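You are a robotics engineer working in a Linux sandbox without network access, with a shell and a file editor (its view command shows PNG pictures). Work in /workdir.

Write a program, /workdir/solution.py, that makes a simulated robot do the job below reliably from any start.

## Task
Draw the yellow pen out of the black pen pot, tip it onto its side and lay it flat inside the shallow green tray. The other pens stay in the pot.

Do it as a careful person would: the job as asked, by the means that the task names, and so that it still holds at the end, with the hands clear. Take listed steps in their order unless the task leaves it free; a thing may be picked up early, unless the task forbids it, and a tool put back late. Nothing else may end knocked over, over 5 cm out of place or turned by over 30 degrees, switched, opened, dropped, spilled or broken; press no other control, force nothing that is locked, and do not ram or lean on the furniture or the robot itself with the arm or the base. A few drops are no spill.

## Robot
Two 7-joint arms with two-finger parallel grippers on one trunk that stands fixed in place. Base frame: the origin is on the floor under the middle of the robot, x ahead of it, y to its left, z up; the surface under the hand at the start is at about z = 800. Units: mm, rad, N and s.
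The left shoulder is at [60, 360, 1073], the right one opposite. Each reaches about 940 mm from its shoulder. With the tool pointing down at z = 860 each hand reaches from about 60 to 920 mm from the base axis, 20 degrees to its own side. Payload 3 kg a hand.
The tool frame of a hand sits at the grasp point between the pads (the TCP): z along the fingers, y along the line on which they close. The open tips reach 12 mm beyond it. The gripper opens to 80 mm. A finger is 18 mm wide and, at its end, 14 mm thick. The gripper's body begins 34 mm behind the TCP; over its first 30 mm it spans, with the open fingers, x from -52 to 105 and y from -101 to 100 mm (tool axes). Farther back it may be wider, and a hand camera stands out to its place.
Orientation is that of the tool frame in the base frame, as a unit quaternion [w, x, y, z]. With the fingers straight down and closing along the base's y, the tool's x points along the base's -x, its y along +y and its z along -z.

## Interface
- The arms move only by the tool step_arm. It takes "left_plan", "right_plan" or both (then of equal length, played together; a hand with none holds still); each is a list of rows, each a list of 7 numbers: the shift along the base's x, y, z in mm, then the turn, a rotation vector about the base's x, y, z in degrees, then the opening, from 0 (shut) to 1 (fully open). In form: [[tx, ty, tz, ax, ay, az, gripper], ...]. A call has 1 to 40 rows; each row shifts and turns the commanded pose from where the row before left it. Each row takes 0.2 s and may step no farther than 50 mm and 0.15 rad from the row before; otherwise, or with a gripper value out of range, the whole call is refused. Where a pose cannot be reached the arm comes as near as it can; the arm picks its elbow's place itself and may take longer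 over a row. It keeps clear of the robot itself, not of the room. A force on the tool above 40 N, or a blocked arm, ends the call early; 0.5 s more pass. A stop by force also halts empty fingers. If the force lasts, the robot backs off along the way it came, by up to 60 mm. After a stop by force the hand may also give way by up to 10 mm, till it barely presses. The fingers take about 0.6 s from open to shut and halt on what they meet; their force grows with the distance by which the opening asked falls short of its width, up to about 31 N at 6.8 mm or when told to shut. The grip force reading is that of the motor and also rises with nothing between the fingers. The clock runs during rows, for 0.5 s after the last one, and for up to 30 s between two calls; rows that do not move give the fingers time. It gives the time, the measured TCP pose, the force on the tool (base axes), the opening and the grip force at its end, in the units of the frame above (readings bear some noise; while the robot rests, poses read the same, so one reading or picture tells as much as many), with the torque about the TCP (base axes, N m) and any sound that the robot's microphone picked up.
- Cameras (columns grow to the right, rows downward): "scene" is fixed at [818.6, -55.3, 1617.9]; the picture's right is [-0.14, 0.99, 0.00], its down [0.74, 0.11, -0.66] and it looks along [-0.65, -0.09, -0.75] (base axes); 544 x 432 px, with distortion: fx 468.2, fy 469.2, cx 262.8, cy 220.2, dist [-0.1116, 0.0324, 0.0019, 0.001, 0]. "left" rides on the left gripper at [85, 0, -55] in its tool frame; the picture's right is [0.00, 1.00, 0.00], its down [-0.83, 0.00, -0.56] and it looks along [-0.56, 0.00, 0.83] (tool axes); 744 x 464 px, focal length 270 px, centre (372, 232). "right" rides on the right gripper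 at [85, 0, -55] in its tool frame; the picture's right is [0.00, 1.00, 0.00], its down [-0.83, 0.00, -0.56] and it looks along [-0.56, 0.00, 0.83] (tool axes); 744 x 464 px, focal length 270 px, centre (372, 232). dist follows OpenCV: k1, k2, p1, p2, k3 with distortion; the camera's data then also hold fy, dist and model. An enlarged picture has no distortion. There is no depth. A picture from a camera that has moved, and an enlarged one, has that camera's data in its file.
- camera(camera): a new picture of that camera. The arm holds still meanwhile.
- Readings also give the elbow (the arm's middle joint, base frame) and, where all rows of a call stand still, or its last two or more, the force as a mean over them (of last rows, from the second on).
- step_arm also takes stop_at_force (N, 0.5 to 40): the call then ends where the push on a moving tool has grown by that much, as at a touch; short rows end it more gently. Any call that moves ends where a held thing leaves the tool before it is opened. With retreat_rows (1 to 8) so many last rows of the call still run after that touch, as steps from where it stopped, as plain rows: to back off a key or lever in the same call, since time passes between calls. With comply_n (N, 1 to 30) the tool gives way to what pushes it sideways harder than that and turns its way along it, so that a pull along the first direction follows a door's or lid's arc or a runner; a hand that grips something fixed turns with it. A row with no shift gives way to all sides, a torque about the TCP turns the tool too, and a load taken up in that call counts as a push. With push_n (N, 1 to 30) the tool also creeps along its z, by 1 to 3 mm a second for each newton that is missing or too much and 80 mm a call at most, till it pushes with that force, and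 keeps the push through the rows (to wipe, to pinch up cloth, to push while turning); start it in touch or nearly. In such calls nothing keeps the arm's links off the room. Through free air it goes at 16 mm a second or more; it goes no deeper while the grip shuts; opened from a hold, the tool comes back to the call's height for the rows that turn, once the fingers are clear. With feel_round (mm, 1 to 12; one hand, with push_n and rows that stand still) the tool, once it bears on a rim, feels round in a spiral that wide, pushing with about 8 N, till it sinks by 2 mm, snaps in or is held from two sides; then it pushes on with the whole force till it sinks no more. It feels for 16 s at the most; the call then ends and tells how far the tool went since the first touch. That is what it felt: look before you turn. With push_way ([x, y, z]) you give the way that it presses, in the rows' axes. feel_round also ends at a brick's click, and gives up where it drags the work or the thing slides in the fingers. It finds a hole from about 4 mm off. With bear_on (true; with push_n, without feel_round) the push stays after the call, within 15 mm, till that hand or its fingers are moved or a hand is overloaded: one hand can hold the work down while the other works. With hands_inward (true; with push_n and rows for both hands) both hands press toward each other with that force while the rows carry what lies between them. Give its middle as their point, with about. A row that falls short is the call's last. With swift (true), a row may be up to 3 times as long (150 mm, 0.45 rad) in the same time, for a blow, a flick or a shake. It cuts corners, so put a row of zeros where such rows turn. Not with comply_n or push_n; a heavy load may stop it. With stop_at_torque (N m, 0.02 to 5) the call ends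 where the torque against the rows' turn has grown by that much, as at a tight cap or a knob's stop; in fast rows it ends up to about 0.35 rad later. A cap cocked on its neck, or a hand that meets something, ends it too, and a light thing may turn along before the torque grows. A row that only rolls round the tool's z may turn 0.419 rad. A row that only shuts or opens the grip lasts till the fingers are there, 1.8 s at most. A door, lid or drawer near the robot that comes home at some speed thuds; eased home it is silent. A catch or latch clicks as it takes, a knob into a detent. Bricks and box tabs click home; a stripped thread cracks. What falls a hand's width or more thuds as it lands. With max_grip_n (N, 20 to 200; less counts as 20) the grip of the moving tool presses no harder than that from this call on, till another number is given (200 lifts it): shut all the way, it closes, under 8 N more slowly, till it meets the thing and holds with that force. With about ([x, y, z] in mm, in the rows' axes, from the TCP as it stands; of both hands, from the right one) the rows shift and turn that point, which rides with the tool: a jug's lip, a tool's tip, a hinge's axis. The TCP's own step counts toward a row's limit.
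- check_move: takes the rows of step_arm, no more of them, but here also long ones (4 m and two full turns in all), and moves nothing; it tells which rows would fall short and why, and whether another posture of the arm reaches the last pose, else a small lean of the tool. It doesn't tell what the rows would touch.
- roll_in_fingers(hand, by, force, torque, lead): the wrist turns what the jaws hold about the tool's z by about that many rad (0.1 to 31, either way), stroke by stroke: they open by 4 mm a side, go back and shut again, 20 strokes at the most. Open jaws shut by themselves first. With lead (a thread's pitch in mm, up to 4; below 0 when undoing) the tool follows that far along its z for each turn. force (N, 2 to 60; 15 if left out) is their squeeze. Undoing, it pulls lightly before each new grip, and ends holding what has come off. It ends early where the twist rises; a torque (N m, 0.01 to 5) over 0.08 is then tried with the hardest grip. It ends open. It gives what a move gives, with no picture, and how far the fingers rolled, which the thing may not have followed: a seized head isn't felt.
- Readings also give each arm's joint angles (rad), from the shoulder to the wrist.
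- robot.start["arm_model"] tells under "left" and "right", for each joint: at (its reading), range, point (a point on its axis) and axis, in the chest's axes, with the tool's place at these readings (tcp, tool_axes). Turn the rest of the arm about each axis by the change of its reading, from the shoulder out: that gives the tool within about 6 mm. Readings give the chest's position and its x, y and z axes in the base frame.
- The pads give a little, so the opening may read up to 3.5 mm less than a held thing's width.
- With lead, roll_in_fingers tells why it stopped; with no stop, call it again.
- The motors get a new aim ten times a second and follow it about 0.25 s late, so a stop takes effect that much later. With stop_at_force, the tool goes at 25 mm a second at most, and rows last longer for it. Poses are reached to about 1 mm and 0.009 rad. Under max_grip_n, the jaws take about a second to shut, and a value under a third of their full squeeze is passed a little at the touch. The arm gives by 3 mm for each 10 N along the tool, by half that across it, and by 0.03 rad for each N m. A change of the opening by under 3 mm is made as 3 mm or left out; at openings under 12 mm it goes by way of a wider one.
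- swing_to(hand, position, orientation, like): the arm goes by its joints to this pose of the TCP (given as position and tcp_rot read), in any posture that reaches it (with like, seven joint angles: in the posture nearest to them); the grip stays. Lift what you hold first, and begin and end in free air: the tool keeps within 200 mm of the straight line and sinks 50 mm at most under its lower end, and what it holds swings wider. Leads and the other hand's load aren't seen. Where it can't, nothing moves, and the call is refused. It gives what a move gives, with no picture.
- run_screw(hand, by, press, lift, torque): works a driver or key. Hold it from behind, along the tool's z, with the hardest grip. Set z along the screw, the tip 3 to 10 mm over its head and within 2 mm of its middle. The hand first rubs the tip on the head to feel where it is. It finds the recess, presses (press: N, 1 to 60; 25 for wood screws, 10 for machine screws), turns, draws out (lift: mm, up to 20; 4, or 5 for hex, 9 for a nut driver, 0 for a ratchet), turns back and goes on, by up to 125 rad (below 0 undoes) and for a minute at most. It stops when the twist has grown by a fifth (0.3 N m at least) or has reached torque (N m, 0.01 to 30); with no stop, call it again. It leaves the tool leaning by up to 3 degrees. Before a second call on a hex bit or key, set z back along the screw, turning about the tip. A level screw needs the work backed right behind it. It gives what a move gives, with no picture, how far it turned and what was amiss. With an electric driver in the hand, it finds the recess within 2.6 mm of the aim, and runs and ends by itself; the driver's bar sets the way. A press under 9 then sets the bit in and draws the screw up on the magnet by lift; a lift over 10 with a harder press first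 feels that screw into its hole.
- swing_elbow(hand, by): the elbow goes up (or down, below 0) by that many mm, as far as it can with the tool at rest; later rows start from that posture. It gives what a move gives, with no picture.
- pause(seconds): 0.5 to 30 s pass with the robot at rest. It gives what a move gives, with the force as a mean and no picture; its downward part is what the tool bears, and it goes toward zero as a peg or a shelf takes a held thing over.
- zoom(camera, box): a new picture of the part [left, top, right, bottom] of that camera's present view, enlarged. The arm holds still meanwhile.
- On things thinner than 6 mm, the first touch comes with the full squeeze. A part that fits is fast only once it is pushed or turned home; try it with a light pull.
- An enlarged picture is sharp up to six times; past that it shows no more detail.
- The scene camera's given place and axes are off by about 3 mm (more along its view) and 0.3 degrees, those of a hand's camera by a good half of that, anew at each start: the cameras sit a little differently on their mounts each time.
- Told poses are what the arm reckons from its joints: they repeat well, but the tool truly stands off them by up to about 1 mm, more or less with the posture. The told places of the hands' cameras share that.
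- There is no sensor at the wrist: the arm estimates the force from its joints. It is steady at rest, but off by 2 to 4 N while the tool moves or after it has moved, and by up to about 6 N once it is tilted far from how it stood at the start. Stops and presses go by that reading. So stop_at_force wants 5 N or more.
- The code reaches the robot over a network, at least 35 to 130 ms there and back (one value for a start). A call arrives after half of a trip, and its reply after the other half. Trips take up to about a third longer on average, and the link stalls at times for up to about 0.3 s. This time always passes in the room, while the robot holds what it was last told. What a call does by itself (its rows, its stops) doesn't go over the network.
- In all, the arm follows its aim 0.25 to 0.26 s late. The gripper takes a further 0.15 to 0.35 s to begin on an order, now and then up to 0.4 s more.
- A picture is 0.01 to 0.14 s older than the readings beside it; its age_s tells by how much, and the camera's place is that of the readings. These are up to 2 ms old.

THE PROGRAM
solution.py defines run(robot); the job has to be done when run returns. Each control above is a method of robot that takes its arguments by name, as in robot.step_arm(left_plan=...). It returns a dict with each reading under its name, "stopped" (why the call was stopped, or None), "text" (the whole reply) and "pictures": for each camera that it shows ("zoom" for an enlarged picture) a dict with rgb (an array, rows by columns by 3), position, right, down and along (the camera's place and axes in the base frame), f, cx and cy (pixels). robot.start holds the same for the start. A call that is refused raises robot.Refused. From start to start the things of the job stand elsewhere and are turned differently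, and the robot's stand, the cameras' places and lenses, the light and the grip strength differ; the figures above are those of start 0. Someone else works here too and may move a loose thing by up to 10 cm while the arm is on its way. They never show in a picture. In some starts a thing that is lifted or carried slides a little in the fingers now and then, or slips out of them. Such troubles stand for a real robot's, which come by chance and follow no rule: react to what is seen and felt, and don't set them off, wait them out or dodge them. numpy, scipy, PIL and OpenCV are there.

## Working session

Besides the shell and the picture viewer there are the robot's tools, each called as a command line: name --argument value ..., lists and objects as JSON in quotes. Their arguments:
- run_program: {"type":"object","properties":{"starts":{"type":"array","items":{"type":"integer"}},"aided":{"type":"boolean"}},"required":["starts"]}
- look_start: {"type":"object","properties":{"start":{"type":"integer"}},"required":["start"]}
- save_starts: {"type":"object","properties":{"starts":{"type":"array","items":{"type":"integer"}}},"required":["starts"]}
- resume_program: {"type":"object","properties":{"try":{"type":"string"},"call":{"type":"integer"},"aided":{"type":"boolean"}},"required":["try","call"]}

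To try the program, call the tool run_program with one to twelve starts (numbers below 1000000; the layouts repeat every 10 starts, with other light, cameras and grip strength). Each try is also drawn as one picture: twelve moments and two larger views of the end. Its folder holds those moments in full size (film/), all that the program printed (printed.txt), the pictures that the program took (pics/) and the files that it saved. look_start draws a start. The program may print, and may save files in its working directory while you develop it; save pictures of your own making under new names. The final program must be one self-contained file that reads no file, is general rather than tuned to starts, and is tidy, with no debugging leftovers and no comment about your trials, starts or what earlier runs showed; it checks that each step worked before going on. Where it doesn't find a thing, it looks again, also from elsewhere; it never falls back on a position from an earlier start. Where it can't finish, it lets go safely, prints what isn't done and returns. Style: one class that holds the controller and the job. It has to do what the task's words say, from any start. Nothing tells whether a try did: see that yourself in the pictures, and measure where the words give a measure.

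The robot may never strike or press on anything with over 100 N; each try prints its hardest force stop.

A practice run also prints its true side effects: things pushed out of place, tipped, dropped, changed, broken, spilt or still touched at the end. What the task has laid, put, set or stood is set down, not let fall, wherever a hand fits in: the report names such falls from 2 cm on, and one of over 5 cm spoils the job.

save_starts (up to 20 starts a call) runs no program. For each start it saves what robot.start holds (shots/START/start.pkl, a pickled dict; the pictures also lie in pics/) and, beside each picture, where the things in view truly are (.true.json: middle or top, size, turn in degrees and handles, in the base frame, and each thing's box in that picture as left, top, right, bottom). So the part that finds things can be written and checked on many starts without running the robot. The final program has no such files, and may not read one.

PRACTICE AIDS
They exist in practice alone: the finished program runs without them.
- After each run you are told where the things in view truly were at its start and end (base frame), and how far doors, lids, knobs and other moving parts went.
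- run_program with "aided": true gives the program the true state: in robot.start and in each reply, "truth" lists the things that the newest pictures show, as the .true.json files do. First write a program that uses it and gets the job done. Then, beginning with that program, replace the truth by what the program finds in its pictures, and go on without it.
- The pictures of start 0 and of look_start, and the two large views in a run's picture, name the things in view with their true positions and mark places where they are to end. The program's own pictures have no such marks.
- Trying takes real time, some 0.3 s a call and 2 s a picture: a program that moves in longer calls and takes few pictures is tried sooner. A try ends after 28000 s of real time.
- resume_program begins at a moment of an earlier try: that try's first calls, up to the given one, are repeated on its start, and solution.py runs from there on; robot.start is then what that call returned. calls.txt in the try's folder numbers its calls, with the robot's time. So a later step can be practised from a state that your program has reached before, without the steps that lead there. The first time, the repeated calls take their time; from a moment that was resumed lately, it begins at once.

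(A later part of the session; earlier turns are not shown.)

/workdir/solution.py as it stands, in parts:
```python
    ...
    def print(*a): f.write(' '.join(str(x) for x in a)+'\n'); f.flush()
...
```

run_program --starts '[1,2,3,4,5,6,7,8,9]' --aided true

```text
start 1: the program ran to its end; ended at 34 s after 52 calls; force stops 0; side effects: none; picture: runs/004_start1/film.png
truly, at the start (base frame, mm): gel pen middle [425.0, 120.0, 871.0], turned 0.0 degrees; key tray middle [346.0, -58.0, 812.0], turned 176.0 degrees; paint dish middle [710.0, -130.0, 807.0], turned 90.0 degrees; heat press switch middle [750.0, -95.0, 825.0], turned to -0.0 degrees (shut 0.0, open 50.0); wooden plaque middle [690.0, -260.0, 809.0], turned 90.0 degrees; transfer coaster middle [600.0, -70.0, 815.0], turned 90.0 degrees; resin mould middle [570.0, -190.0, 807.0], turned 90.0 degrees; transfer coaster middle [600.0, -70.0, 809.0], turned 90.0 degrees; transfer coaster middle [600.0, -70.0, 803.0], turned 90.0 degrees; resin mould middle [570.0, -255.0, 807.0], turned 90.0 degrees; uv curing lamp timer dial middle [900.0, -300.0, 959.0], turned to 0.0 degrees (shut 0.0, open 150.0); uv curing lamp start button middle [834.0, -360.0, 912.0], slid to -0.0 (shut 0.0, open 2.0); foam dauber middle [700.0, 20.0, 842.0], turned 90.0 degrees; resin mould middle [570.0, -320.0, 807.0], turned 90.0 degrees; water jug middle [626.0, 240.0, 865.0], turned -180.0 degrees; gel pen middle [400.0, 145.0, 871.0], turned 90.0 degrees
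truly, at the end (base frame, mm): gel pen middle [345.0, -58.0, 809.0], turned -94.0 degrees; key tray middle [346.0, -58.0, 812.0], turned 176.0 degrees; gel pen middle [400.0, 95.0, 871.0], turned -90.0 degrees; gel pen middle [375.0, 120.0, 871.0], turned 180.0 degrees; pen pot middle [400.0, 120.0, 843.0], turned 90.0 degrees; gel pen middle [400.0, 145.0, 871.0], turned 90.0 degrees; transfer coaster middle [600.0, -70.0, 815.0], turned 90.0 degrees; transfer coaster middle [600.0, -70.0, 809.0], turned 90.0 degrees; transfer coaster middle [600.0, -70.0, 803.0], turned 90.0 degrees; resin mould middle [570.0, -190.0, 807.0], turned 90.0 degrees; ring middle [590.0, 75.0, 808.0], turned 90.0 degrees; jewellery dish middle [590.0, 100.0, 809.0], turned 90.0 degrees; resin mould middle [570.0, -255.0, 807.0], turned 90.0 degrees; medal middle [590.0, 125.0, 806.0], turned 90.0 degrees; foam dauber middle [700.0, 20.0, 842.0], turned 90.0 degrees; resin mould middle [570.0, -320.0, 807.0], turned 90.0 degrees
truly, parts that move: heat press switch turns from 0 (shut) to 50 (open) degrees: -0 at the start, -0 to -0 on the way, -0 at the end; uv curing lamp timer dial turns from 0 (shut) to 150 (open) degrees: 0 at the start, 0 to 0 on the way, 0 at the end; uv curing lamp start button slides from 0 (shut) to 2 (open) mm: -0 at the start, -0 to -0 on the way, -0 at the end; heat press platen turns from 0 (shut) to 70 (open) degrees: 70 at the start, 70 to 70 on the way, 70 at the end

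start 2: the program ran to its end; ended at 35 s after 52 calls; force stops 0; side effects: none; picture: runs/004_start2/film.png
truly, at the start (base frame, mm): gel pen middle [425.0, 120.0, 871.0], turned 0.0 degrees; key tray middle [402.0, -73.0, 812.0], turned -3.0 degrees; water jug middle [626.0, 240.0, 865.0], turned -180.0 degrees; resin mould middle [570.0, -255.0, 807.0], turned 90.0 degrees; resin mould middle [570.0, -320.0, 807.0], turned 90.0 degrees; wooden plaque middle [690.0, -260.0, 809.0], turned 90.0 degrees; resin mould middle [570.0, -190.0, 807.0], turned 90.0 degrees; sponge middle [570.0, 380.0, 815.0]; uv curing lamp start button middle [834.0, -360.0, 912.0], slid to -0.0 (shut 0.0, open 2.0); medal middle [590.0, 125.0, 806.0], turned 90.0 degrees; settled paint pot middle [720.0, 400.0, 823.0], turned 94.0 degrees; art board middle [600.0, -440.0, 812.0], turned 90.0 degrees; gel pen middle [400.0, 146.0, 871.0], turned 90.0 degrees; art board middle [600.0, -440.0, 807.0], turned 90.0 degrees; paint dish middle [710.0, -130.0, 807.0], turned 90.0 degrees; art board middle [600.0, -440.0, 802.0], turned 90.0 degrees
truly, at the end (base frame, mm): gel pen middle [400.0, -72.0, 809.0], turned -94.0 degrees; key tray middle [402.0, -73.0, 812.0], turned -3.0 degrees; gel pen middle [401.0, 95.0, 871.0], turned -90.0 degrees; transfer coaster middle [600.0, -70.0, 815.0], turned 90.0 degrees; transfer coaster middle [600.0, -70.0, 809.0], turned 90.0 degrees; transfer coaster middle [600.0, -70.0, 803.0], turned 90.0 degrees; gel pen middle [376.0, 120.0, 871.0], turned 180.0 degrees; resin mould middle [570.0, -190.0, 807.0], turned 90.0 degrees; pen pot middle [401.0, 120.0, 843.0], turned 90.0 degrees; gel pen middle [401.0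, 146.0, 871.0], turned 90.0 degrees; ring middle [590.0, 75.0, 808.0], turned 90.0 degrees; resin mould middle [570.0, -255.0, 807.0], turned 90.0 degrees; jewellery dish middle [590.0, 100.0, 809.0], turned 90.0 degrees; medal middle [590.0, 125.0, 806.0], turned 90.0 degrees; foam dauber middle [700.0, 20.0, 842.0], turned 90.0 degrees; paint dish middle [710.0, -130.0, 807.0], turned 90.0 degrees
truly, parts that move: uv curing lamp start button slides from 0 (shut) to 2 (open) mm: -0 at the start, -0 to -0 on the way, -0 at the end; uv curing lamp timer dial turns from 0 (shut) to 150 (open) degrees: 0 at the start, 0 to 0 on the way, 0 at the end

start 3: the program ran to its end; ended at 35 s after 52 calls; force stops 0; side effects: none; picture: runs/004_start3/film.png
truly, at the start (base frame, mm): gel pen middle [475.0, 120.0, 871.0], turned 0.0 degrees; key tray middle [404.0, -412.0, 812.0], turned 174.0 degrees; gel pen middle [450.0, 95.0, 871.0], turned -90.0 degrees; gel pen middle [425.0, 120.0, 871.0], turned 180.0 degrees; gel pen middle [450.0, 146.0, 871.0], turned 90.0 degrees; pen pot middle [450.0, 120.0, 843.0], turned 90.0 degrees; ring middle [640.0, 75.0, 808.0], turned 90.0 degrees; jewellery dish middle [640.0, 100.0, 809.0], turned 90.0 degrees; medal middle [640.0, 125.0, 806.0], turned 90.0 degrees; water jug middle [676.0, 240.0, 865.0], turned -180.0 degrees; transfer coaster middle [650.0, -70.0, 815.0], turned 90.0 degrees; transfer coaster middle [650.0, -70.0, 809.0], turned 90.0 degrees; resin mould middle [620.0, -320.0, 807.0], turned 90.0 degrees; transfer coaster middle [650.0, -70.0, 803.0], turned 90.0 degrees; resin mould middle [620.0, -255.0, 807.0], turned 90.0 degrees; art board middle [650.0, -440.0,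 812.0], turned 90.0 degrees
truly, at the end (base frame, mm): gel pen middle [402.0, -412.0, 809.0], turned -96.0 degrees; key tray middle [404.0, -412.0, 812.0], turned 174.0 degrees; wooden bead middle [422.0, -588.0, 813.0], turned 90.0 degrees; coat button middle [479.0, -588.0, 806.0], turned 11.0 degrees; letter cube middle [362.0, -586.0, 812.0], turned 106.0 degrees; art board middle [650.0, -440.0, 812.0], turned 90.0 degrees; resin mould middle [620.0, -320.0, 807.0], turned 90.0 degrees; art board middle [650.0, -440.0, 807.0], turned 90.0 degrees; art board middle [650.0, -440.0, 802.0], turned 90.0 degrees; sorting tray middle [420.0, -620.0, 808.0], turned 90.0 degrees; wooden bead middle [477.0, -653.0, 813.0], turned 90.0 degrees; letter cube middle [421.0, -653.0, 812.0], turned 87.0 degrees; resin mould middle [620.0, -255.0, 807.0], turned 90.0 degrees; coat button middle [364.0, -655.0, 806.0], turned 141.0 degrees; resin mould middle [620.0, -190.0, 807.0], turned 90.0 degrees; filament spool middle [670.0, -620.0, 820.0], turned -90.0 degrees

start 4: the program ran to its end; ended at 34 s after 52 calls; force stops 0; side effects: none; picture: runs/004_start4/film.png
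truly, at the start (base frame, mm): gel pen middle [475.0, 120.0, 871.0], turned 0.0 degrees; key tray middle [381.0, -215.0, 812.0], turned 8.0 degrees; water jug middle [676.0, 240.0, 865.0], turned -180.0 degrees; gel pen middle [450.0, 146.0, 871.0], turned 90.0 degrees; gel pen middle [450.0, 95.0, 871.0], turned -90.0 degrees; medal middle [640.0, 125.0, 806.0], turned 90.0 degrees; resin mould middle [620.0, -255.0, 807.0], turned 90.0 degrees; jewellery dish middle [640.0, 100.0, 809.0], turned 90.0 degrees; ring middle [640.0, 75.0, 808.0], turned 90.0 degrees; resin mould middle [620.0, -320.0, 807.0], turned 90.0 degrees; gel pen middle [425.0, 120.0, 871.0], turned 180.0 degrees; resin mould middle [620.0, -190.0, 807.0], turned 90.0 degrees; foam dauber middle [750.0, 20.0, 842.0], turned 90.0 degrees; pen pot middle [450.0, 120.0, 843.0], turned 90.0 degrees; wooden plaque middle [740.0, -260.0, 809.0], turned 90.0 degrees; art board middle [650.0, -440.0, 812.0], turned 90.0 degrees
truly, at the end (base frame, mm): gel pen middle [379.0, -215.0, 809.0], turned -82.0 degrees; key tray middle [381.0, -215.0, 812.0], turned 8.0 degrees; resin mould middle [620.0, -190.0, 807.0], turned 90.0 degrees; resin mould middle [620.0, -255.0, 807.0], turned 90.0 degrees; resin mould middle [620.0, -320.0, 807.0], turned 90.0 degrees; transfer coaster middle [650.0, -70.0, 815.0], turned 90.0 degrees; transfer coaster middle [650.0, -70.0, 809.0], turned 90.0 degrees; transfer coaster middle [650.0, -70.0, 803.0], turned 90.0 degrees; gel pen middle [452.0, 95.0, 871.0], turned -90.0 degrees; gel pen middle [427.0, 120.0, 871.0], turned -180.0 degrees; wooden plaque middle [740.0, -260.0, 809.0], turned 90.0 degrees; pen pot middle [451.0, 120.0, 843.0], turned 90.0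 degrees; art board middle [650.0, -440.0, 812.0], turned 90.0 degrees; art board middle [650.0, -440.0, 807.0], turned 90.0 degrees; art board middle [650.0, -440.0, 802.0], turned 90.0 degrees; gel pen middle [451.0, 146.0, 871.0], turned 90.0 degrees
truly, parts that move: uv curing lamp start button slides from 0 (shut) to 2 (open) mm: -0 at the start, -0 to -0 on the way, -0 at the end; heat press switch turns from 0 (shut) to 50 (open) degrees: -0 at the start, -0 to -0 on the way, -0 at the end

start 5: the program crashed; ended at 25 s after 43 calls; force stops 0; side effects: gel pen is still touched; picture: runs/004_start5/film.png
truly, at the start (base frame, mm): gel pen middle [375.0, 120.0, 871.0], turned 0.0 degrees; key tray middle [341.0, -294.0, 812.0], turned 146.0 degrees; gel pen middle [350.0, 95.0, 871.0], turned -90.0 degrees; gel pen middle [325.0, 120.0, 871.0], turned 180.0 degrees; gel pen middle [350.0, 145.0, 871.0], turned 90.0 degrees; pen pot middle [350.0, 120.0, 843.0], turned 90.0 degrees; resin mould middle [520.0, -320.0, 807.0], turned 90.0 degrees; art board middle [550.0, -440.0, 812.0], turned 90.0 degrees; art board middle [550.0, -440.0, 807.0], turned 90.0 degrees; ring middle [540.0, 75.0, 808.0], turned 90.0 degrees; resin mould middle [520.0, -255.0, 807.0], turned 90.0 degrees; art board middle [550.0, -440.0, 802.0], turned 90.0 degrees; jewellery dish middle [540.0, 100.0, 809.0], turned 90.0 degrees; medal middle [540.0, 125.0, 806.0], turned 90.0 degrees; uv curing lamp start button middle [784.0, -360.0, 912.0], slid to -0.0 (shut 0.0, open 2.0); transfer coaster middle [550.0, -70.0, 815.0], turned 90.0 degrees
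truly, at the end (base frame, mm): gel pen middle [351.0, -271.0, 953.0], turned 45.0 degrees; key tray middle [341.0, -294.0, 812.0], turned 146.0 degrees; resin mould middle [520.0, -255.0, 807.0], turned 90.0 degrees; resin mould middle [520.0, -190.0, 807.0], turned 90.0 degrees; resin mould middle [520.0, -320.0, 807.0], turned 90.0 degrees; transfer coaster middle [550.0, -70.0, 815.0], turned 90.0 degrees; transfer coaster middle [550.0, -70.0, 809.0], turned 90.0 degrees; transfer coaster middle [550.0, -70.0, 803.0], turned 90.0 degrees; art board middle [550.0, -440.0, 812.0], turned 90.0 degrees; art board middle [550.0, -440.0, 807.0], turned 90.0 degrees; art board middle [550.0, -440.0, 802.0], turned 90.0 degrees; gel pen middle [351.0, 95.0, 871.0], turned -90.0 degrees; wooden plaque middle [640.0, -260.0, 809.0], turned 90.0 degrees; gel pen middle [326.0, 120.0, 871.0], turned 180.0 degrees; wooden bead middle [321.0, -589.0, 813.0], turned 90.0 degrees; letter cube middle [262.0, -586.0, 812.0], turned 106.0 degrees
truly, parts that move: uv curing lamp start button slides from 0 (shut) to 2 (open) mm: -0 at the start, -0 to -0 on the way, -0 at the end; uv curing lamp timer dial turns from 0 (shut) to 150 (open) degrees: 0 at the start, 0 to 0 on the way, 0 at the end
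Traceback (most recent call last):
  File "solution.py", line 79, in run
    move('right',p-UP*6,R2,0,step=1,stop_at_force=6)
    ~~~~^^^^^^^^^^^^^^^^^^^^^^^^^^^^^^^^^^^^^^^^^^^^
  File "solution.py", line 24, in move
    c=robot.check_move(**{h+'_plan':rows})
Refused: the rows must be a list of 1 to 40 entries

start 6: the program ran to its end; ended at 35 s after 52 calls; force stops 0; side effects: none; picture: runs/004_start6/film.png
truly, at the start (base frame, mm): gel pen middle [425.0, 70.0, 871.0], turned 0.0 degrees; key tray middle [429.0, -174.0, 812.0], turned 81.0 degrees; water jug middle [626.0, 190.0, 865.0], turned -180.0 degrees; gel pen middle [400.0, 95.0, 871.0], turned 90.0 degrees; gel pen middle [400.0, 45.0, 871.0], turned -90.0 degrees; gel pen middle [375.0, 70.0, 871.0], turned 180.0 degrees; medal middle [590.0, 75.0, 806.0], turned 90.0 degrees; sponge middle [570.0, 330.0, 815.0]; pen pot middle [400.0, 70.0, 843.0], turned 90.0 degrees; resin mould middle [570.0, -305.0, 807.0], turned 90.0 degrees; jewellery dish middle [590.0, 50.0, 809.0], turned 90.0 degrees; resin mould middle [570.0, -370.0, 807.0], turned 90.0 degrees; resin mould middle [570.0, -240.0, 807.0], turned 90.0 degrees; ring middle [590.0, 25.0, 808.0], turned 90.0 degrees; wooden plaque middle [690.0, -310.0, 809.0], turned 90.0 degrees; settled paint pot middle [720.0, 350.0, 823.0], turned 94.0 degrees
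truly, at the end (base frame, mm): gel pen middle [428.0, -176.0, 809.0], turned -9.0 degrees; key tray middle [429.0, -174.0, 812.0], turned 81.0 degrees; gel pen middle [401.0, 45.0, 871.0], turned -90.0 degrees; transfer coaster middle [600.0, -120.0, 815.0], turned 90.0 degrees; gel pen middle [376.0, 72.0, 871.0], turned -180.0 degrees; transfer coaster middle [600.0, -120.0, 809.0], turned 90.0 degrees; transfer coaster middle [600.0, -120.0, 803.0], turned 90.0 degrees; resin mould middle [570.0, -240.0, 807.0], turned 90.0 degrees; pen pot middle [401.0, 70.0, 843.0], turned 90.0 degrees; gel pen middle [401.0, 95.0, 871.0], turned 90.0 degrees; ring middle [590.0, 25.0, 808.0], turned 90.0 degrees; resin mould middle [570.0, -305.0, 807.0], turned 90.0 degrees; jewellery dish middle [590.0, 50.0, 809.0], turned 90.0 degrees; medal middle [590.0, 75.0, 806.0], turned 90.0 degrees; foam dauber middle [700.0, -30.0, 842.0], turned 90.0 degrees; resin mould middle [570.0, -370.0, 807.0], turned 90.0 degrees
truly, parts that move: uv curing lamp start button slides from 0 (shut) to 2 (open) mm: -0 at the start, -0 to -0 on the way, -0 at the end; heat press switch turns from 0 (shut) to 50 (open) degrees: -0 at the start, -0 to -0 on the way, -0 at the end

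start 7: the program ran to its end; ended at 31 s after 52 calls; force stops 1, the hardest at 40 N; side effects: none; picture: runs/004_start7/film.png
truly, at the start (base frame, mm): gel pen middle [425.0, 170.0, 871.0], turned 0.0 degrees; key tray middle [335.0, -149.0, 812.0], turned 74.0 degrees; water jug middle [626.0, 290.0, 865.0], turned -180.0 degrees; gel pen middle [400.0, 196.0, 871.0], turned 90.0 degrees; gel pen middle [400.0, 145.0, 871.0], turned -90.0 degrees; gel pen middle [375.0, 170.0, 871.0], turned 180.0 degrees; resin mould middle [570.0, -270.0, 807.0], turned 90.0 degrees; resin mould middle [570.0, -205.0, 807.0], turned 90.0 degrees; medal middle [590.0, 175.0, 806.0], turned 90.0 degrees; pen pot middle [400.0, 170.0, 843.0], turned 90.0 degrees; jewellery dish middle [590.0, 150.0, 809.0], turned 90.0 degrees; resin mould middle [570.0, -140.0, 807.0], turned 90.0 degrees; ring middle [590.0, 125.0, 808.0], turned 90.0 degrees; sponge middle [570.0, 430.0, 815.0]; art board middle [600.0, -390.0, 812.0], turned 90.0 degrees; art board middle [600.0, -390.0, 807.0], turned 90.0 degrees
truly, at the end (base frame, mm): gel pen middle [335.0, -151.0, 809.0], turned -16.0 degrees; key tray middle [335.0, -149.0, 812.0], turned 74.0 degrees; gel pen middle [400.0, 145.0, 871.0], turned -90.0 degrees; resin mould middle [570.0, -140.0, 807.0], turned 90.0 degrees; gel pen middle [375.0, 170.0, 871.0], turned -180.0 degrees; resin mould middle [570.0, -205.0, 807.0], turned 90.0 degrees; transfer coaster middle [600.0, -20.0, 815.0], turned 90.0 degrees; pen pot middle [400.0, 170.0, 843.0], turned 90.0 degrees; transfer coaster middle [600.0, -20.0, 809.0], turned 90.0 degrees; transfer coaster middle [600.0, -20.0, 803.0], turned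 90.0 degrees; gel pen middle [400.0, 196.0, 871.0], turned 90.0 degrees; resin mould middle [570.0, -270.0, 807.0], turned 90.0 degrees; ring middle [590.0, 125.0, 808.0], turned 90.0 degrees; jewellery dish middle [590.0, 150.0, 809.0], turned 90.0 degrees; wooden plaque middle [690.0, -210.0, 809.0], turned 90.0 degrees; paint dish middle [710.0, -80.0, 807.0], turned 90.0 degrees
truly, parts that move: uv curing lamp start button slides from 0 (shut) to 2 (open) mm: -0 at the start, -0 to -0 on the way, -0 at the end

start 8: the program ran to its end; ended at 31 s after 52 calls; force stops 0; side effects: none; picture: runs/004_start8/film.png
truly, at the start (base frame, mm): gel pen middle [475.0, 170.0, 871.0], turned 0.0 degrees; key tray middle [350.0, -116.0, 812.0], turned 90.0 degrees; gel pen middle [450.0, 195.0, 871.0], turned 90.0 degrees; gel pen middle [425.0, 170.0, 871.0], turned 180.0 degrees; gel pen middle [450.0, 145.0, 871.0], turned -90.0 degrees; resin mould middle [620.0, -205.0, 807.0], turned 90.0 degrees; resin mould middle [620.0, -270.0, 807.0], turned 90.0 degrees; water jug middle [676.0, 290.0, 865.0], turned -180.0 degrees; resin mould middle [620.0, -140.0, 807.0], turned 90.0 degrees; pen pot middle [450.0, 170.0, 843.0], turned 90.0 degrees; sponge middle [620.0, 430.0, 815.0]; art board middle [650.0, -390.0, 812.0], turned 90.0 degrees; wooden plaque middle [740.0, -210.0, 809.0], turned 90.0 degrees; art board middle [650.0, -390.0, 807.0], turned 90.0 degrees; transfer coaster middle [650.0, -20.0, 815.0], turned 90.0 degrees; medal middle [640.0, 175.0, 806.0], turned 90.0 degrees
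truly, at the end (base frame, mm): gel pen middle [350.0, -118.0, 809.0], turned 0.0 degrees; key tray middle [350.0, -116.0, 812.0], turned 90.0 degrees; gel pen middle [451.0, 145.0, 871.0], turned -90.0 degrees; gel pen middle [426.0, 170.0, 871.0], turned -180.0 degrees; pen pot middle [451.0, 170.0, 843.0], turned 90.0 degrees; gel pen middle [451.0, 195.0, 871.0], turned 90.0 degrees; resin mould middle [620.0, -140.0, 807.0], turned 90.0 degrees; transfer coaster middle [650.0, -20.0, 815.0], turned 90.0 degrees; transfer coaster middle [650.0, -20.0, 809.0], turned 90.0 degrees; resin mould middle [620.0, -205.0, 807.0], turned 90.0 degrees; transfer coaster middle [650.0, -20.0, 803.0], turned 90.0 degrees; resin mould middle [620.0, -270.0, 807.0], turned 90.0 degrees; ring middle [640.0, 125.0, 808.0], turned 90.0 degrees; jewellery dish middle [640.0, 150.0, 809.0], turned 90.0 degrees; medal middle [640.0, 175.0, 806.0], turned 90.0 degrees; paint dish middle [760.0, -80.0, 807.0], turned 90.0 degrees

start 9: the program ran to its end; ended at 32 s after 52 calls; force stops 0; side effects: none; picture: runs/004_start9/film.png
truly, at the start (base frame, mm): gel pen middle [375.0, 120.0, 871.0], turned 0.0 degrees; key tray middle [278.0, -133.0, 812.0], turned -80.0 degrees; water jug middle [576.0, 240.0, 865.0], turned -180.0 degrees; ultrasonic cleaner lid middle [865.0, 220.0, 908.0], turned to -0.0 degrees (shut 0.0, open 95.0); ultrasonic cleaner power button middle [770.0, 187.0, 824.0], slid to -0.0 (shut 0.0, open 2.0); medal middle [540.0, 125.0, 806.0], turned 90.0 degrees; resin mould middle [520.0, -255.0, 807.0], turned 90.0 degrees; foam dauber middle [650.0, 20.0, 842.0], turned 90.0 degrees; resin mould middle [520.0, -320.0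, 807.0], turned 90.0 degrees; jewellery dish middle [540.0, 100.0, 809.0], turned 90.0 degrees; resin mould middle [520.0, -190.0, 807.0], turned 90.0 degrees; ring middle [540.0, 75.0, 808.0], turned 90.0 degrees; wooden plaque middle [640.0, -260.0, 809.0], turned 90.0 degrees; ultrasonic cleaner middle [865.0, 220.0, 852.0], turned -90.0 degrees; settled paint pot middle [670.0, 400.0, 823.0], turned 94.0 degrees; uv curing lamp start button middle [784.0, -360.0, 912.0], slid to -0.0 (shut 0.0, open 2.0)
truly, at the end (base frame, mm): gel pen middle [278.0, -134.0, 809.0], turned 9.0 degrees; key tray middle [278.0, -133.0, 812.0], turned -80.0 degrees; gel pen middle [350.0, 95.0, 871.0], turned -90.0 degrees; gel pen middle [325.0, 120.0, 871.0], turned 180.0 degrees; pen pot middle [350.0, 120.0, 843.0], turned 90.0 degrees; gel pen middle [350.0, 146.0, 871.0], turned 90.0 degrees; resin mould middle [520.0, -190.0, 807.0], turned 90.0 degrees; transfer coaster middle [550.0, -70.0, 815.0], turned 90.0 degrees; transfer coaster middle [550.0, -70.0, 809.0], turned 90.0 degrees; transfer coaster middle [550.0, -70.0, 803.0], turned 90.0 degrees; resin mould middle [520.0, -255.0, 807.0], turned 90.0 degrees; ring middle [540.0, 75.0, 808.0], turned 90.0 degrees; jewellery dish middle [540.0, 100.0, 809.0], turned 90.0 degrees; resin mould middle [520.0, -320.0, 807.0], turned 90.0 degrees; medal middle [540.0, 125.0, 806.0], turned 90.0 degrees; sponge middle [520.0, 380.0, 815.0]
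truly, parts that move: ultrasonic cleaner lid turns from 0 (shut) to 95 (open) degrees: -0 at the start, -0 to -0 on the way, -0 at the end; ultrasonic cleaner power button slides from 0 (shut) to 2 (open) mm: -0 at the start, -0 to -0 on the way, -0 at the end; uv curing lamp start button slides from 0 (shut) to 2 (open) mm: -0 at the start, -0 to -0 on the way, -0 at the end; uv curing lamp timer dial turns from 0 (shut) to 150 (open) degrees: 0 at the start, 0 to 0 on the way, 0 at the end
```

```bash
cd /workdir; for s in 5 7 8 9; do echo == $s; grep -E '^(r |CHECK|[a-z].*reach|row)' runs/004_start$s/trace.txt | tail -n +5 | cut -c1-260; done; grep -h '^shut' runs/004_start*/trace.txt | tr '\n' ' '; for s in 1 2 3 4 6; do grep -E '^r ' runs/004_start$s/trace.txt | tail -3 | head -1| cut -c1-130; done
```

```text
== 5
r 18.1 [ 403.5  117.  1028.2] err [ 0.3 -0.5  0.2] 0.2 w 10.5 F [-0.2, -0.9, 0.5] q [ 0.4  0.3  0.2  1.9  1.1  1.4 -2.1]  []
CHECK right hand would fall short: row 17 (row 17: joint 2, 4 at its end (1 is at the shoulder); short by 26.0 mm and 0.105 rad; no clear posture reaches the last pose from here; it does with the tool turned by [0.192, -0.122, 0.122] rad about the base axes)
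r 22.9 [ 309.8 -243.1  973.1] err [ 7.8 24.6  5.1] 5.8 w 10.5 F [-1.0, 0.8, -2.3] q [-0.3 -1.7  1.3  3.   1.2  1.4 -2.7]  []
CHECK right hand would fall short: row 1, 2, 3, 4, 5, 6 (row 1: joint 2, 4 at its end (1 is at the shoulder); short by 16.0 mm and 0.017 rad; another posture of the arm reaches the last pose)
r 24.0 [ 309.9 -242.8  970. ] err [  7.9  24.9 107. ] 5.9 w 10.5 F [-0.7, -0.8, -2.0] q [-0.3 -1.7  1.3  3.   1.2  1.4 -2.7]  []
CHECK right hand would fall short: row 1, 2, 3, 4, 5, 6, 7, 8, 10, 12, 13, 14, 15 (row 1: joint 2, 4 at its end (1 is at the shoulder); short by 7.0 mm and 0.0 rad; another posture of the arm reaches the last pose)
r 24.9 [ 310.4 -242.6  966.5] err [  8.4  25.1 140.5] 5.5 w 10.5 F [0.1, -0.6, -1.2] q [-0.3 -1.7  1.3  3.   1.2  1.4 -2.7]  []
== 7
r 16.4 [ 453.5  167.7 1027.9] err [ 0.3  0.2 -0.1] 0.2 w 10.1 F [1.3, -2.2, -0.4] q [ 0.2  0.6  0.5  1.7  0.9  1.3 -2. ]  []
r 20.2 [ 348.  -103.5  968.5] err [0.  0.3 0.5] 0.3 w 10.1 F [0.8, 0.7, 1.0] q [ 0.3 -0.1  0.5  2.4 -0.2  1.2 -0.4]  []
r 22.2 [ 348.  -104.   862.3] err [ 0.  -0.2 -0.7] 0.2 w 10.1 F [1.4, -1.4, 1.1] q [ 0.3  0.2  0.5  2.5 -0.3  1.  -0.2]  []
r 24.4 [ 347.4 -104.3  825.9] err [-0.6 -0.5 -0.1] 0.3 w 10.1 F [0.0, -0.3, 1.0] q [ 0.4  0.3  0.4  2.5 -0.4  0.9 -0.2]  []
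r 26.6 [ 348.2 -104.5  819.1] err [ 0.2 -0.7  7.1] 0.2 w 10.1 F [-0.1, -1.0, 0.5] q [ 0.4  0.3  0.4  2.5 -0.4  0.9 -0.2] stopped in row 9 (right hand): the force on the tool passed its limit at 40 N (the readings are from after the stop); the commanded pose is
r 27.6 [ 348.1 -104.3  821.4] err [-0.1  0.2  0.3] 0.2 w 10.1 F [1.3, -1.5, -0.9] q [ 0.4  0.3  0.4  2.5 -0.4  0.9 -0.2]  []
r 30.6 [ 347.3 -104.4  969.1] err [-0.9  0.1  0. ] 0.2 w 28.1 F [-0.1, -0.7, 0.3] q [ 0.3 -0.1  0.5  2.4 -0.2  1.2 -0.4]  []
== 8
r 16.3 [ 502.6  167.3 1027.6] err [-0.6 -0.2 -0.4] 0.1 w 10.6 F [-2.7, 0.5, 0.3] q [ 0.2  0.7  0.6  1.5  0.8  1.4 -1.9]  []
r 19.9 [350.7 -69.4 968. ] err [ 0.7 -0.4  0. ] 0.4 w 10.6 F [0.4, 1.4, -0.6] q [ 0.4 -0.1  0.5  2.4 -0.3  1.2 -0.5]  []
r 22.0 [349.6 -68.3 863.1] err [-0.4  0.7  0.1] 0.6 w 10.6 F [-0.1, 1.5, -0.1] q [ 0.4  0.2  0.5  2.4 -0.5  1.  -0.3]  []
r 24.1 [349.7 -69.6 825.9] err [-0.3 -0.6 -0.1] 0.3 w 10.6 F [1.1, 1.0, 0.3] q [ 0.4  0.3  0.4  2.4 -0.5  0.9 -0.3]  []
r 26.9 [350.1 -69.  819. ] err [0.1 0.  7. ] 0.4 w 10.6 F [-0.6, 0.8, -0.3] q [ 0.4  0.3  0.4  2.4 -0.6  0.9 -0.2] stopped in row 11 (right hand): the force on the tool changed by as much as was asked; the commanded pose now lies on the row's line, as far alon
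r 27.8 [350. -69. 821.] err [-0.1  0.   0. ] 0.4 w 10.6 F [0.5, 0.5, -1.1] q [ 0.4  0.3  0.4  2.4 -0.6  0.9 -0.3]  []
r 30.7 [349.8 -69.6 969.3] err [-0.3 -0.6  0.3] 0.4 w 28.5 F [-0.3, 2.1, -0.4] q [ 0.4 -0.1  0.5  2.4 -0.3  1.2 -0.5]  []
== 9
r 17.0 [ 403.4  116.9 1028.5] err [ 0.2 -0.6  0.5] 0.3 w 10.2 F [1.7, 0.4, 0.0] q [ 0.4  0.3  0.2  1.9  1.1  1.4 -2.1]  []
r 20.7 [269.7 -85.8 967.5] err [-0.1  0.9 -0.5] 0.5 w 10.2 F [0.5, 0.2, 0.4] q [ 0.5 -0.3  0.5  2.6 -0.2  1.2 -0.6]  []
r 22.8 [270.  -87.2 864.1] err [ 0.2 -0.5  1.1] 0.3 w 10.2 F [0.6, 0.8, 1.0] q [ 0.5  0.   0.6  2.6 -0.4  0.9 -0.4]  []
r 25.0 [269.9 -86.5 826.3] err [0.1 0.2 0.3] 0.6 w 10.2 F [-0.1, -0.5, 4.2] q [ 0.5  0.2  0.5  2.6 -0.5  0.8 -0.3]  []
r 27.6 [270.  -86.1 819.5] err [0.2 0.6 7.5] 0.2 w 10.2 F [-0.3, 0.2, 2.0] q [ 0.5  0.2  0.5  2.6 -0.6  0.8 -0.3] stopped in row 10 (right hand): the force on the tool changed by as much as was asked; the commanded pose now lies on the row's line, as far along
r 28.5 [269.8 -86.2 821.1] err [-0.2 -0.1 -0.4] 0.5 w 10.2 F [-0.6, -0.3, -0.1] q [ 0.5  0.2  0.5  2.6 -0.6  0.8 -0.3]  []
r 31.4 [270.  -86.8 969.6] err [ 0.  -0.7  0.1] 0.4 w 28.1 F [0.4, -0.7, 0.0] q [ 0.5 -0.3  0.5  2.6 -0.2  1.1 -0.6]  []
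shut 10.6 24.5 shut 10.1 43.8 shut 10.4 27.9 shut 10.4 20.8 shut 10.5 24.4 shut 10.5 22.2 shut 10.1 43.9 shut 10.6 22.1 shut 10.2 38.4 r 30.3 [393.4 -60.8 819.3] err [0.5 0.5 7.3] 0.1 w 10.6 F [-1.0, 0.5, 1.3] q [0.6 0.4 0.1 2.3 0.4 0.9 0.4] stopped in row 11 (righ
r 30.9 [449.2 -75.  818.7] err [0.3 0.5 6.7] 0.2 w 10.1 F [-0.1, 1.5, 1.5] q [0.5 0.4 0.1 2.2 0.3 1.  0.4] stopped in row 10 (righ
r 30.8 [ 451.6 -416.7  819.2] err [0.9 0.2 7.2] 0.2 w 10.4 F [1.2, -1.2, 2.3] q [-0.2  0.3  0.1  2.4 -0.1  0.9  0. ] stopped in ro
r 30.1 [ 427.  -208.4  819.1] err [-0.5  0.1  7.1] 0.0 w 10.4 F [-0.4, -1.9, 1.0] q [0.2 0.3 0.2 2.4 0.1 0.9 0.2] stopped in row 1
r 30.6 [ 435.8 -127.6  819.2] err [-0.6 -0.   7.2] 0.2 w 10.5 F [-0.1, 0.3, 1.8] q [ 0.5  0.3  0.1  2.3 -0.5  0.9 -0.4] stopped in
```

```bash
cd /workdir; cat > col.py <<'E'
import pickle,glob,json,numpy as np,cv2
def proj(p,P):
    d=np.atleast_2d(P)-p['position'];z=d@p['along'];x=d@p['right']/z;y=d@p['down']/z
    if 'dist' in p:
        k1,k2,p1,p2,k3=p['dist'];r=x*x+y*y;s=1+k1*r+k2*r*r;x,y=x*s+2*p1*x*y+p2*(r+2*x*x),y*s+p1*(r+2*y*y)+2*p2*x*y
    return np.c_[p['f']*x+p['cx'],p.get('fy',p['f'])*y+p['cy']]
def hsv(p): return cv2.cvtColor(cv2.GaussianBlur(p['rgb'],(0,0),.8).astype('f4')/255,cv2.COLOR_RGB2HSV)
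for d in sorted(glob.glob('runs/00[34]_start*')):
    log=pickle.load(open(d+'/log.pkl','rb'))
    T=[t for n,c,p,t in log if n=='s_right'][0]
    pot=np.array([t['centre'] for t in T if t['name']=='pen pot'][0])
    for n,c,p,t in log:
        if n in('peekz','prez','s_scenez'):
            H=hsv(p);out=[]
            for a in (0,180,270,90):
                if n=='prez' and a==90: continue
                P=np.array([[pot[0]+(33.5+k*.17)*np.cos(np.radians(a)),pot[1]+(33.5+k*.17)*np.sin(np.radians(a)),921+k] for k in range(-10,11)])
                uv=proj(p,P).round().astype(int); uv[:,0]=uv[:,0].clip(0,H.shape[1]-1);uv[:,1]=uv[:,1].clip(0,H.shape[0]-1)
                v=np.median(H[uv[:,1],uv[:,0]],0); out.append('%3d %.2f %.2f'%tuple(v))
            if n=='peekz':
                m=(H[...,0]>15)&(H[...,0]<50)&(H[...,1]>.2)&(H[...,1]<.7)&(H[...,2]>.35);w=H[m]
                out.append('wood h%d-%d s%.2f-%.2f'%(*np.percentile(w[:,0],[5,95]),*np.percentile(w[:,1],[5,95])))
            if n!='s_scenez':print(d[-1],n[:4],' | '.join(out))
E
python3 col.py
python3 - <<'E'
import pickle,glob,cv2,numpy as np
ims=[]
for d in ['runs/004_start%d'%i for i in (2,5,7,9)]:
    log=pickle.load(open('/workdir/'+d+'/log.pkl','rb'))
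    for n,c,p,t in log:
        if n in('s_left','s_rightz','prez'): ims.append(cv2.resize(p['rgb'],(446,278),interpolation=cv2.INTER_AREA))
cv2.imwrite('/workdir/pics/m.png',np.vstack([np.hstack(ims[i:i+3]) for i in range(0,12,3)])[...,::-1])
E
```

```text
0 peek  39 0.83 0.47 |  22 0.82 0.45 |   6 0.76 0.41 | 117 0.49 0.31 | wood h26-34 s0.33-0.43
0 prez  38 0.85 0.55 |  21 0.81 0.46 |   3 0.78 0.45
1 peek  44 0.75 0.47 |  25 0.77 0.48 |   4 0.69 0.42 | 127 0.50 0.37 | wood h25-36 s0.24-0.33
1 prez  41 0.79 0.61 |  23 0.77 0.49 |   0 0.73 0.47
2 peek  43 0.84 0.46 |  22 0.84 0.44 |   6 0.78 0.33 | 120 0.51 0.28 | wood h25-32 s0.32-0.42
2 prez  39 0.83 0.43 |  22 0.81 0.39 |   2 0.76 0.38
3 peek  45 0.84 0.57 |  22 0.82 0.49 |   6 0.75 0.39 | 125 0.53 0.41 | wood h26-34 s0.31-0.40
3 prez  39 0.83 0.48 |  21 0.82 0.42 |   1 0.75 0.41
4 peek  41 0.81 0.42 |  22 0.82 0.45 |   5 0.74 0.37 | 120 0.49 0.30 | wood h25-34 s0.31-0.39
4 prez  39 0.80 0.55 |  21 0.81 0.47 |   2 0.75 0.44
5 peek  45 0.84 0.56 |  21 0.83 0.48 |   5 0.76 0.40 | 123 0.52 0.40 | wood h27-33 s0.29-0.41
5 prez  38 0.83 0.51 |  20 0.81 0.47 |   1 0.76 0.43
6 peek  38 0.83 0.52 |  22 0.84 0.53 |   6 0.77 0.44 | 115 0.49 0.34 | wood h25-32 s0.32-0.43
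6 prez  38 0.81 0.56 |  22 0.81 0.47 |   2 0.76 0.44
7 peek  39 0.83 0.49 |  22 0.83 0.54 |   6 0.78 0.44 | 111 0.54 0.34 | wood h28-35 s0.38-0.47
7 prez  39 0.85 0.53 |  22 0.85 0.45 |   3 0.79 0.40
8 peek  44 0.86 0.62 |  22 0.84 0.51 |   6 0.78 0.41 | 114 0.53 0.33 | wood h25-32 s0.38-0.46
8 prez  38 0.85 0.46 |  21 0.84 0.45 |   2 0.78 0.40
9 peek  43 0.81 0.42 |  23 0.81 0.44 |   4 0.73 0.38 | 123 0.50 0.30 | wood h30-36 s0.28-0.38
9 prez  41 0.79 0.49 |  23 0.81 0.44 |   1 0.74 0.38
```

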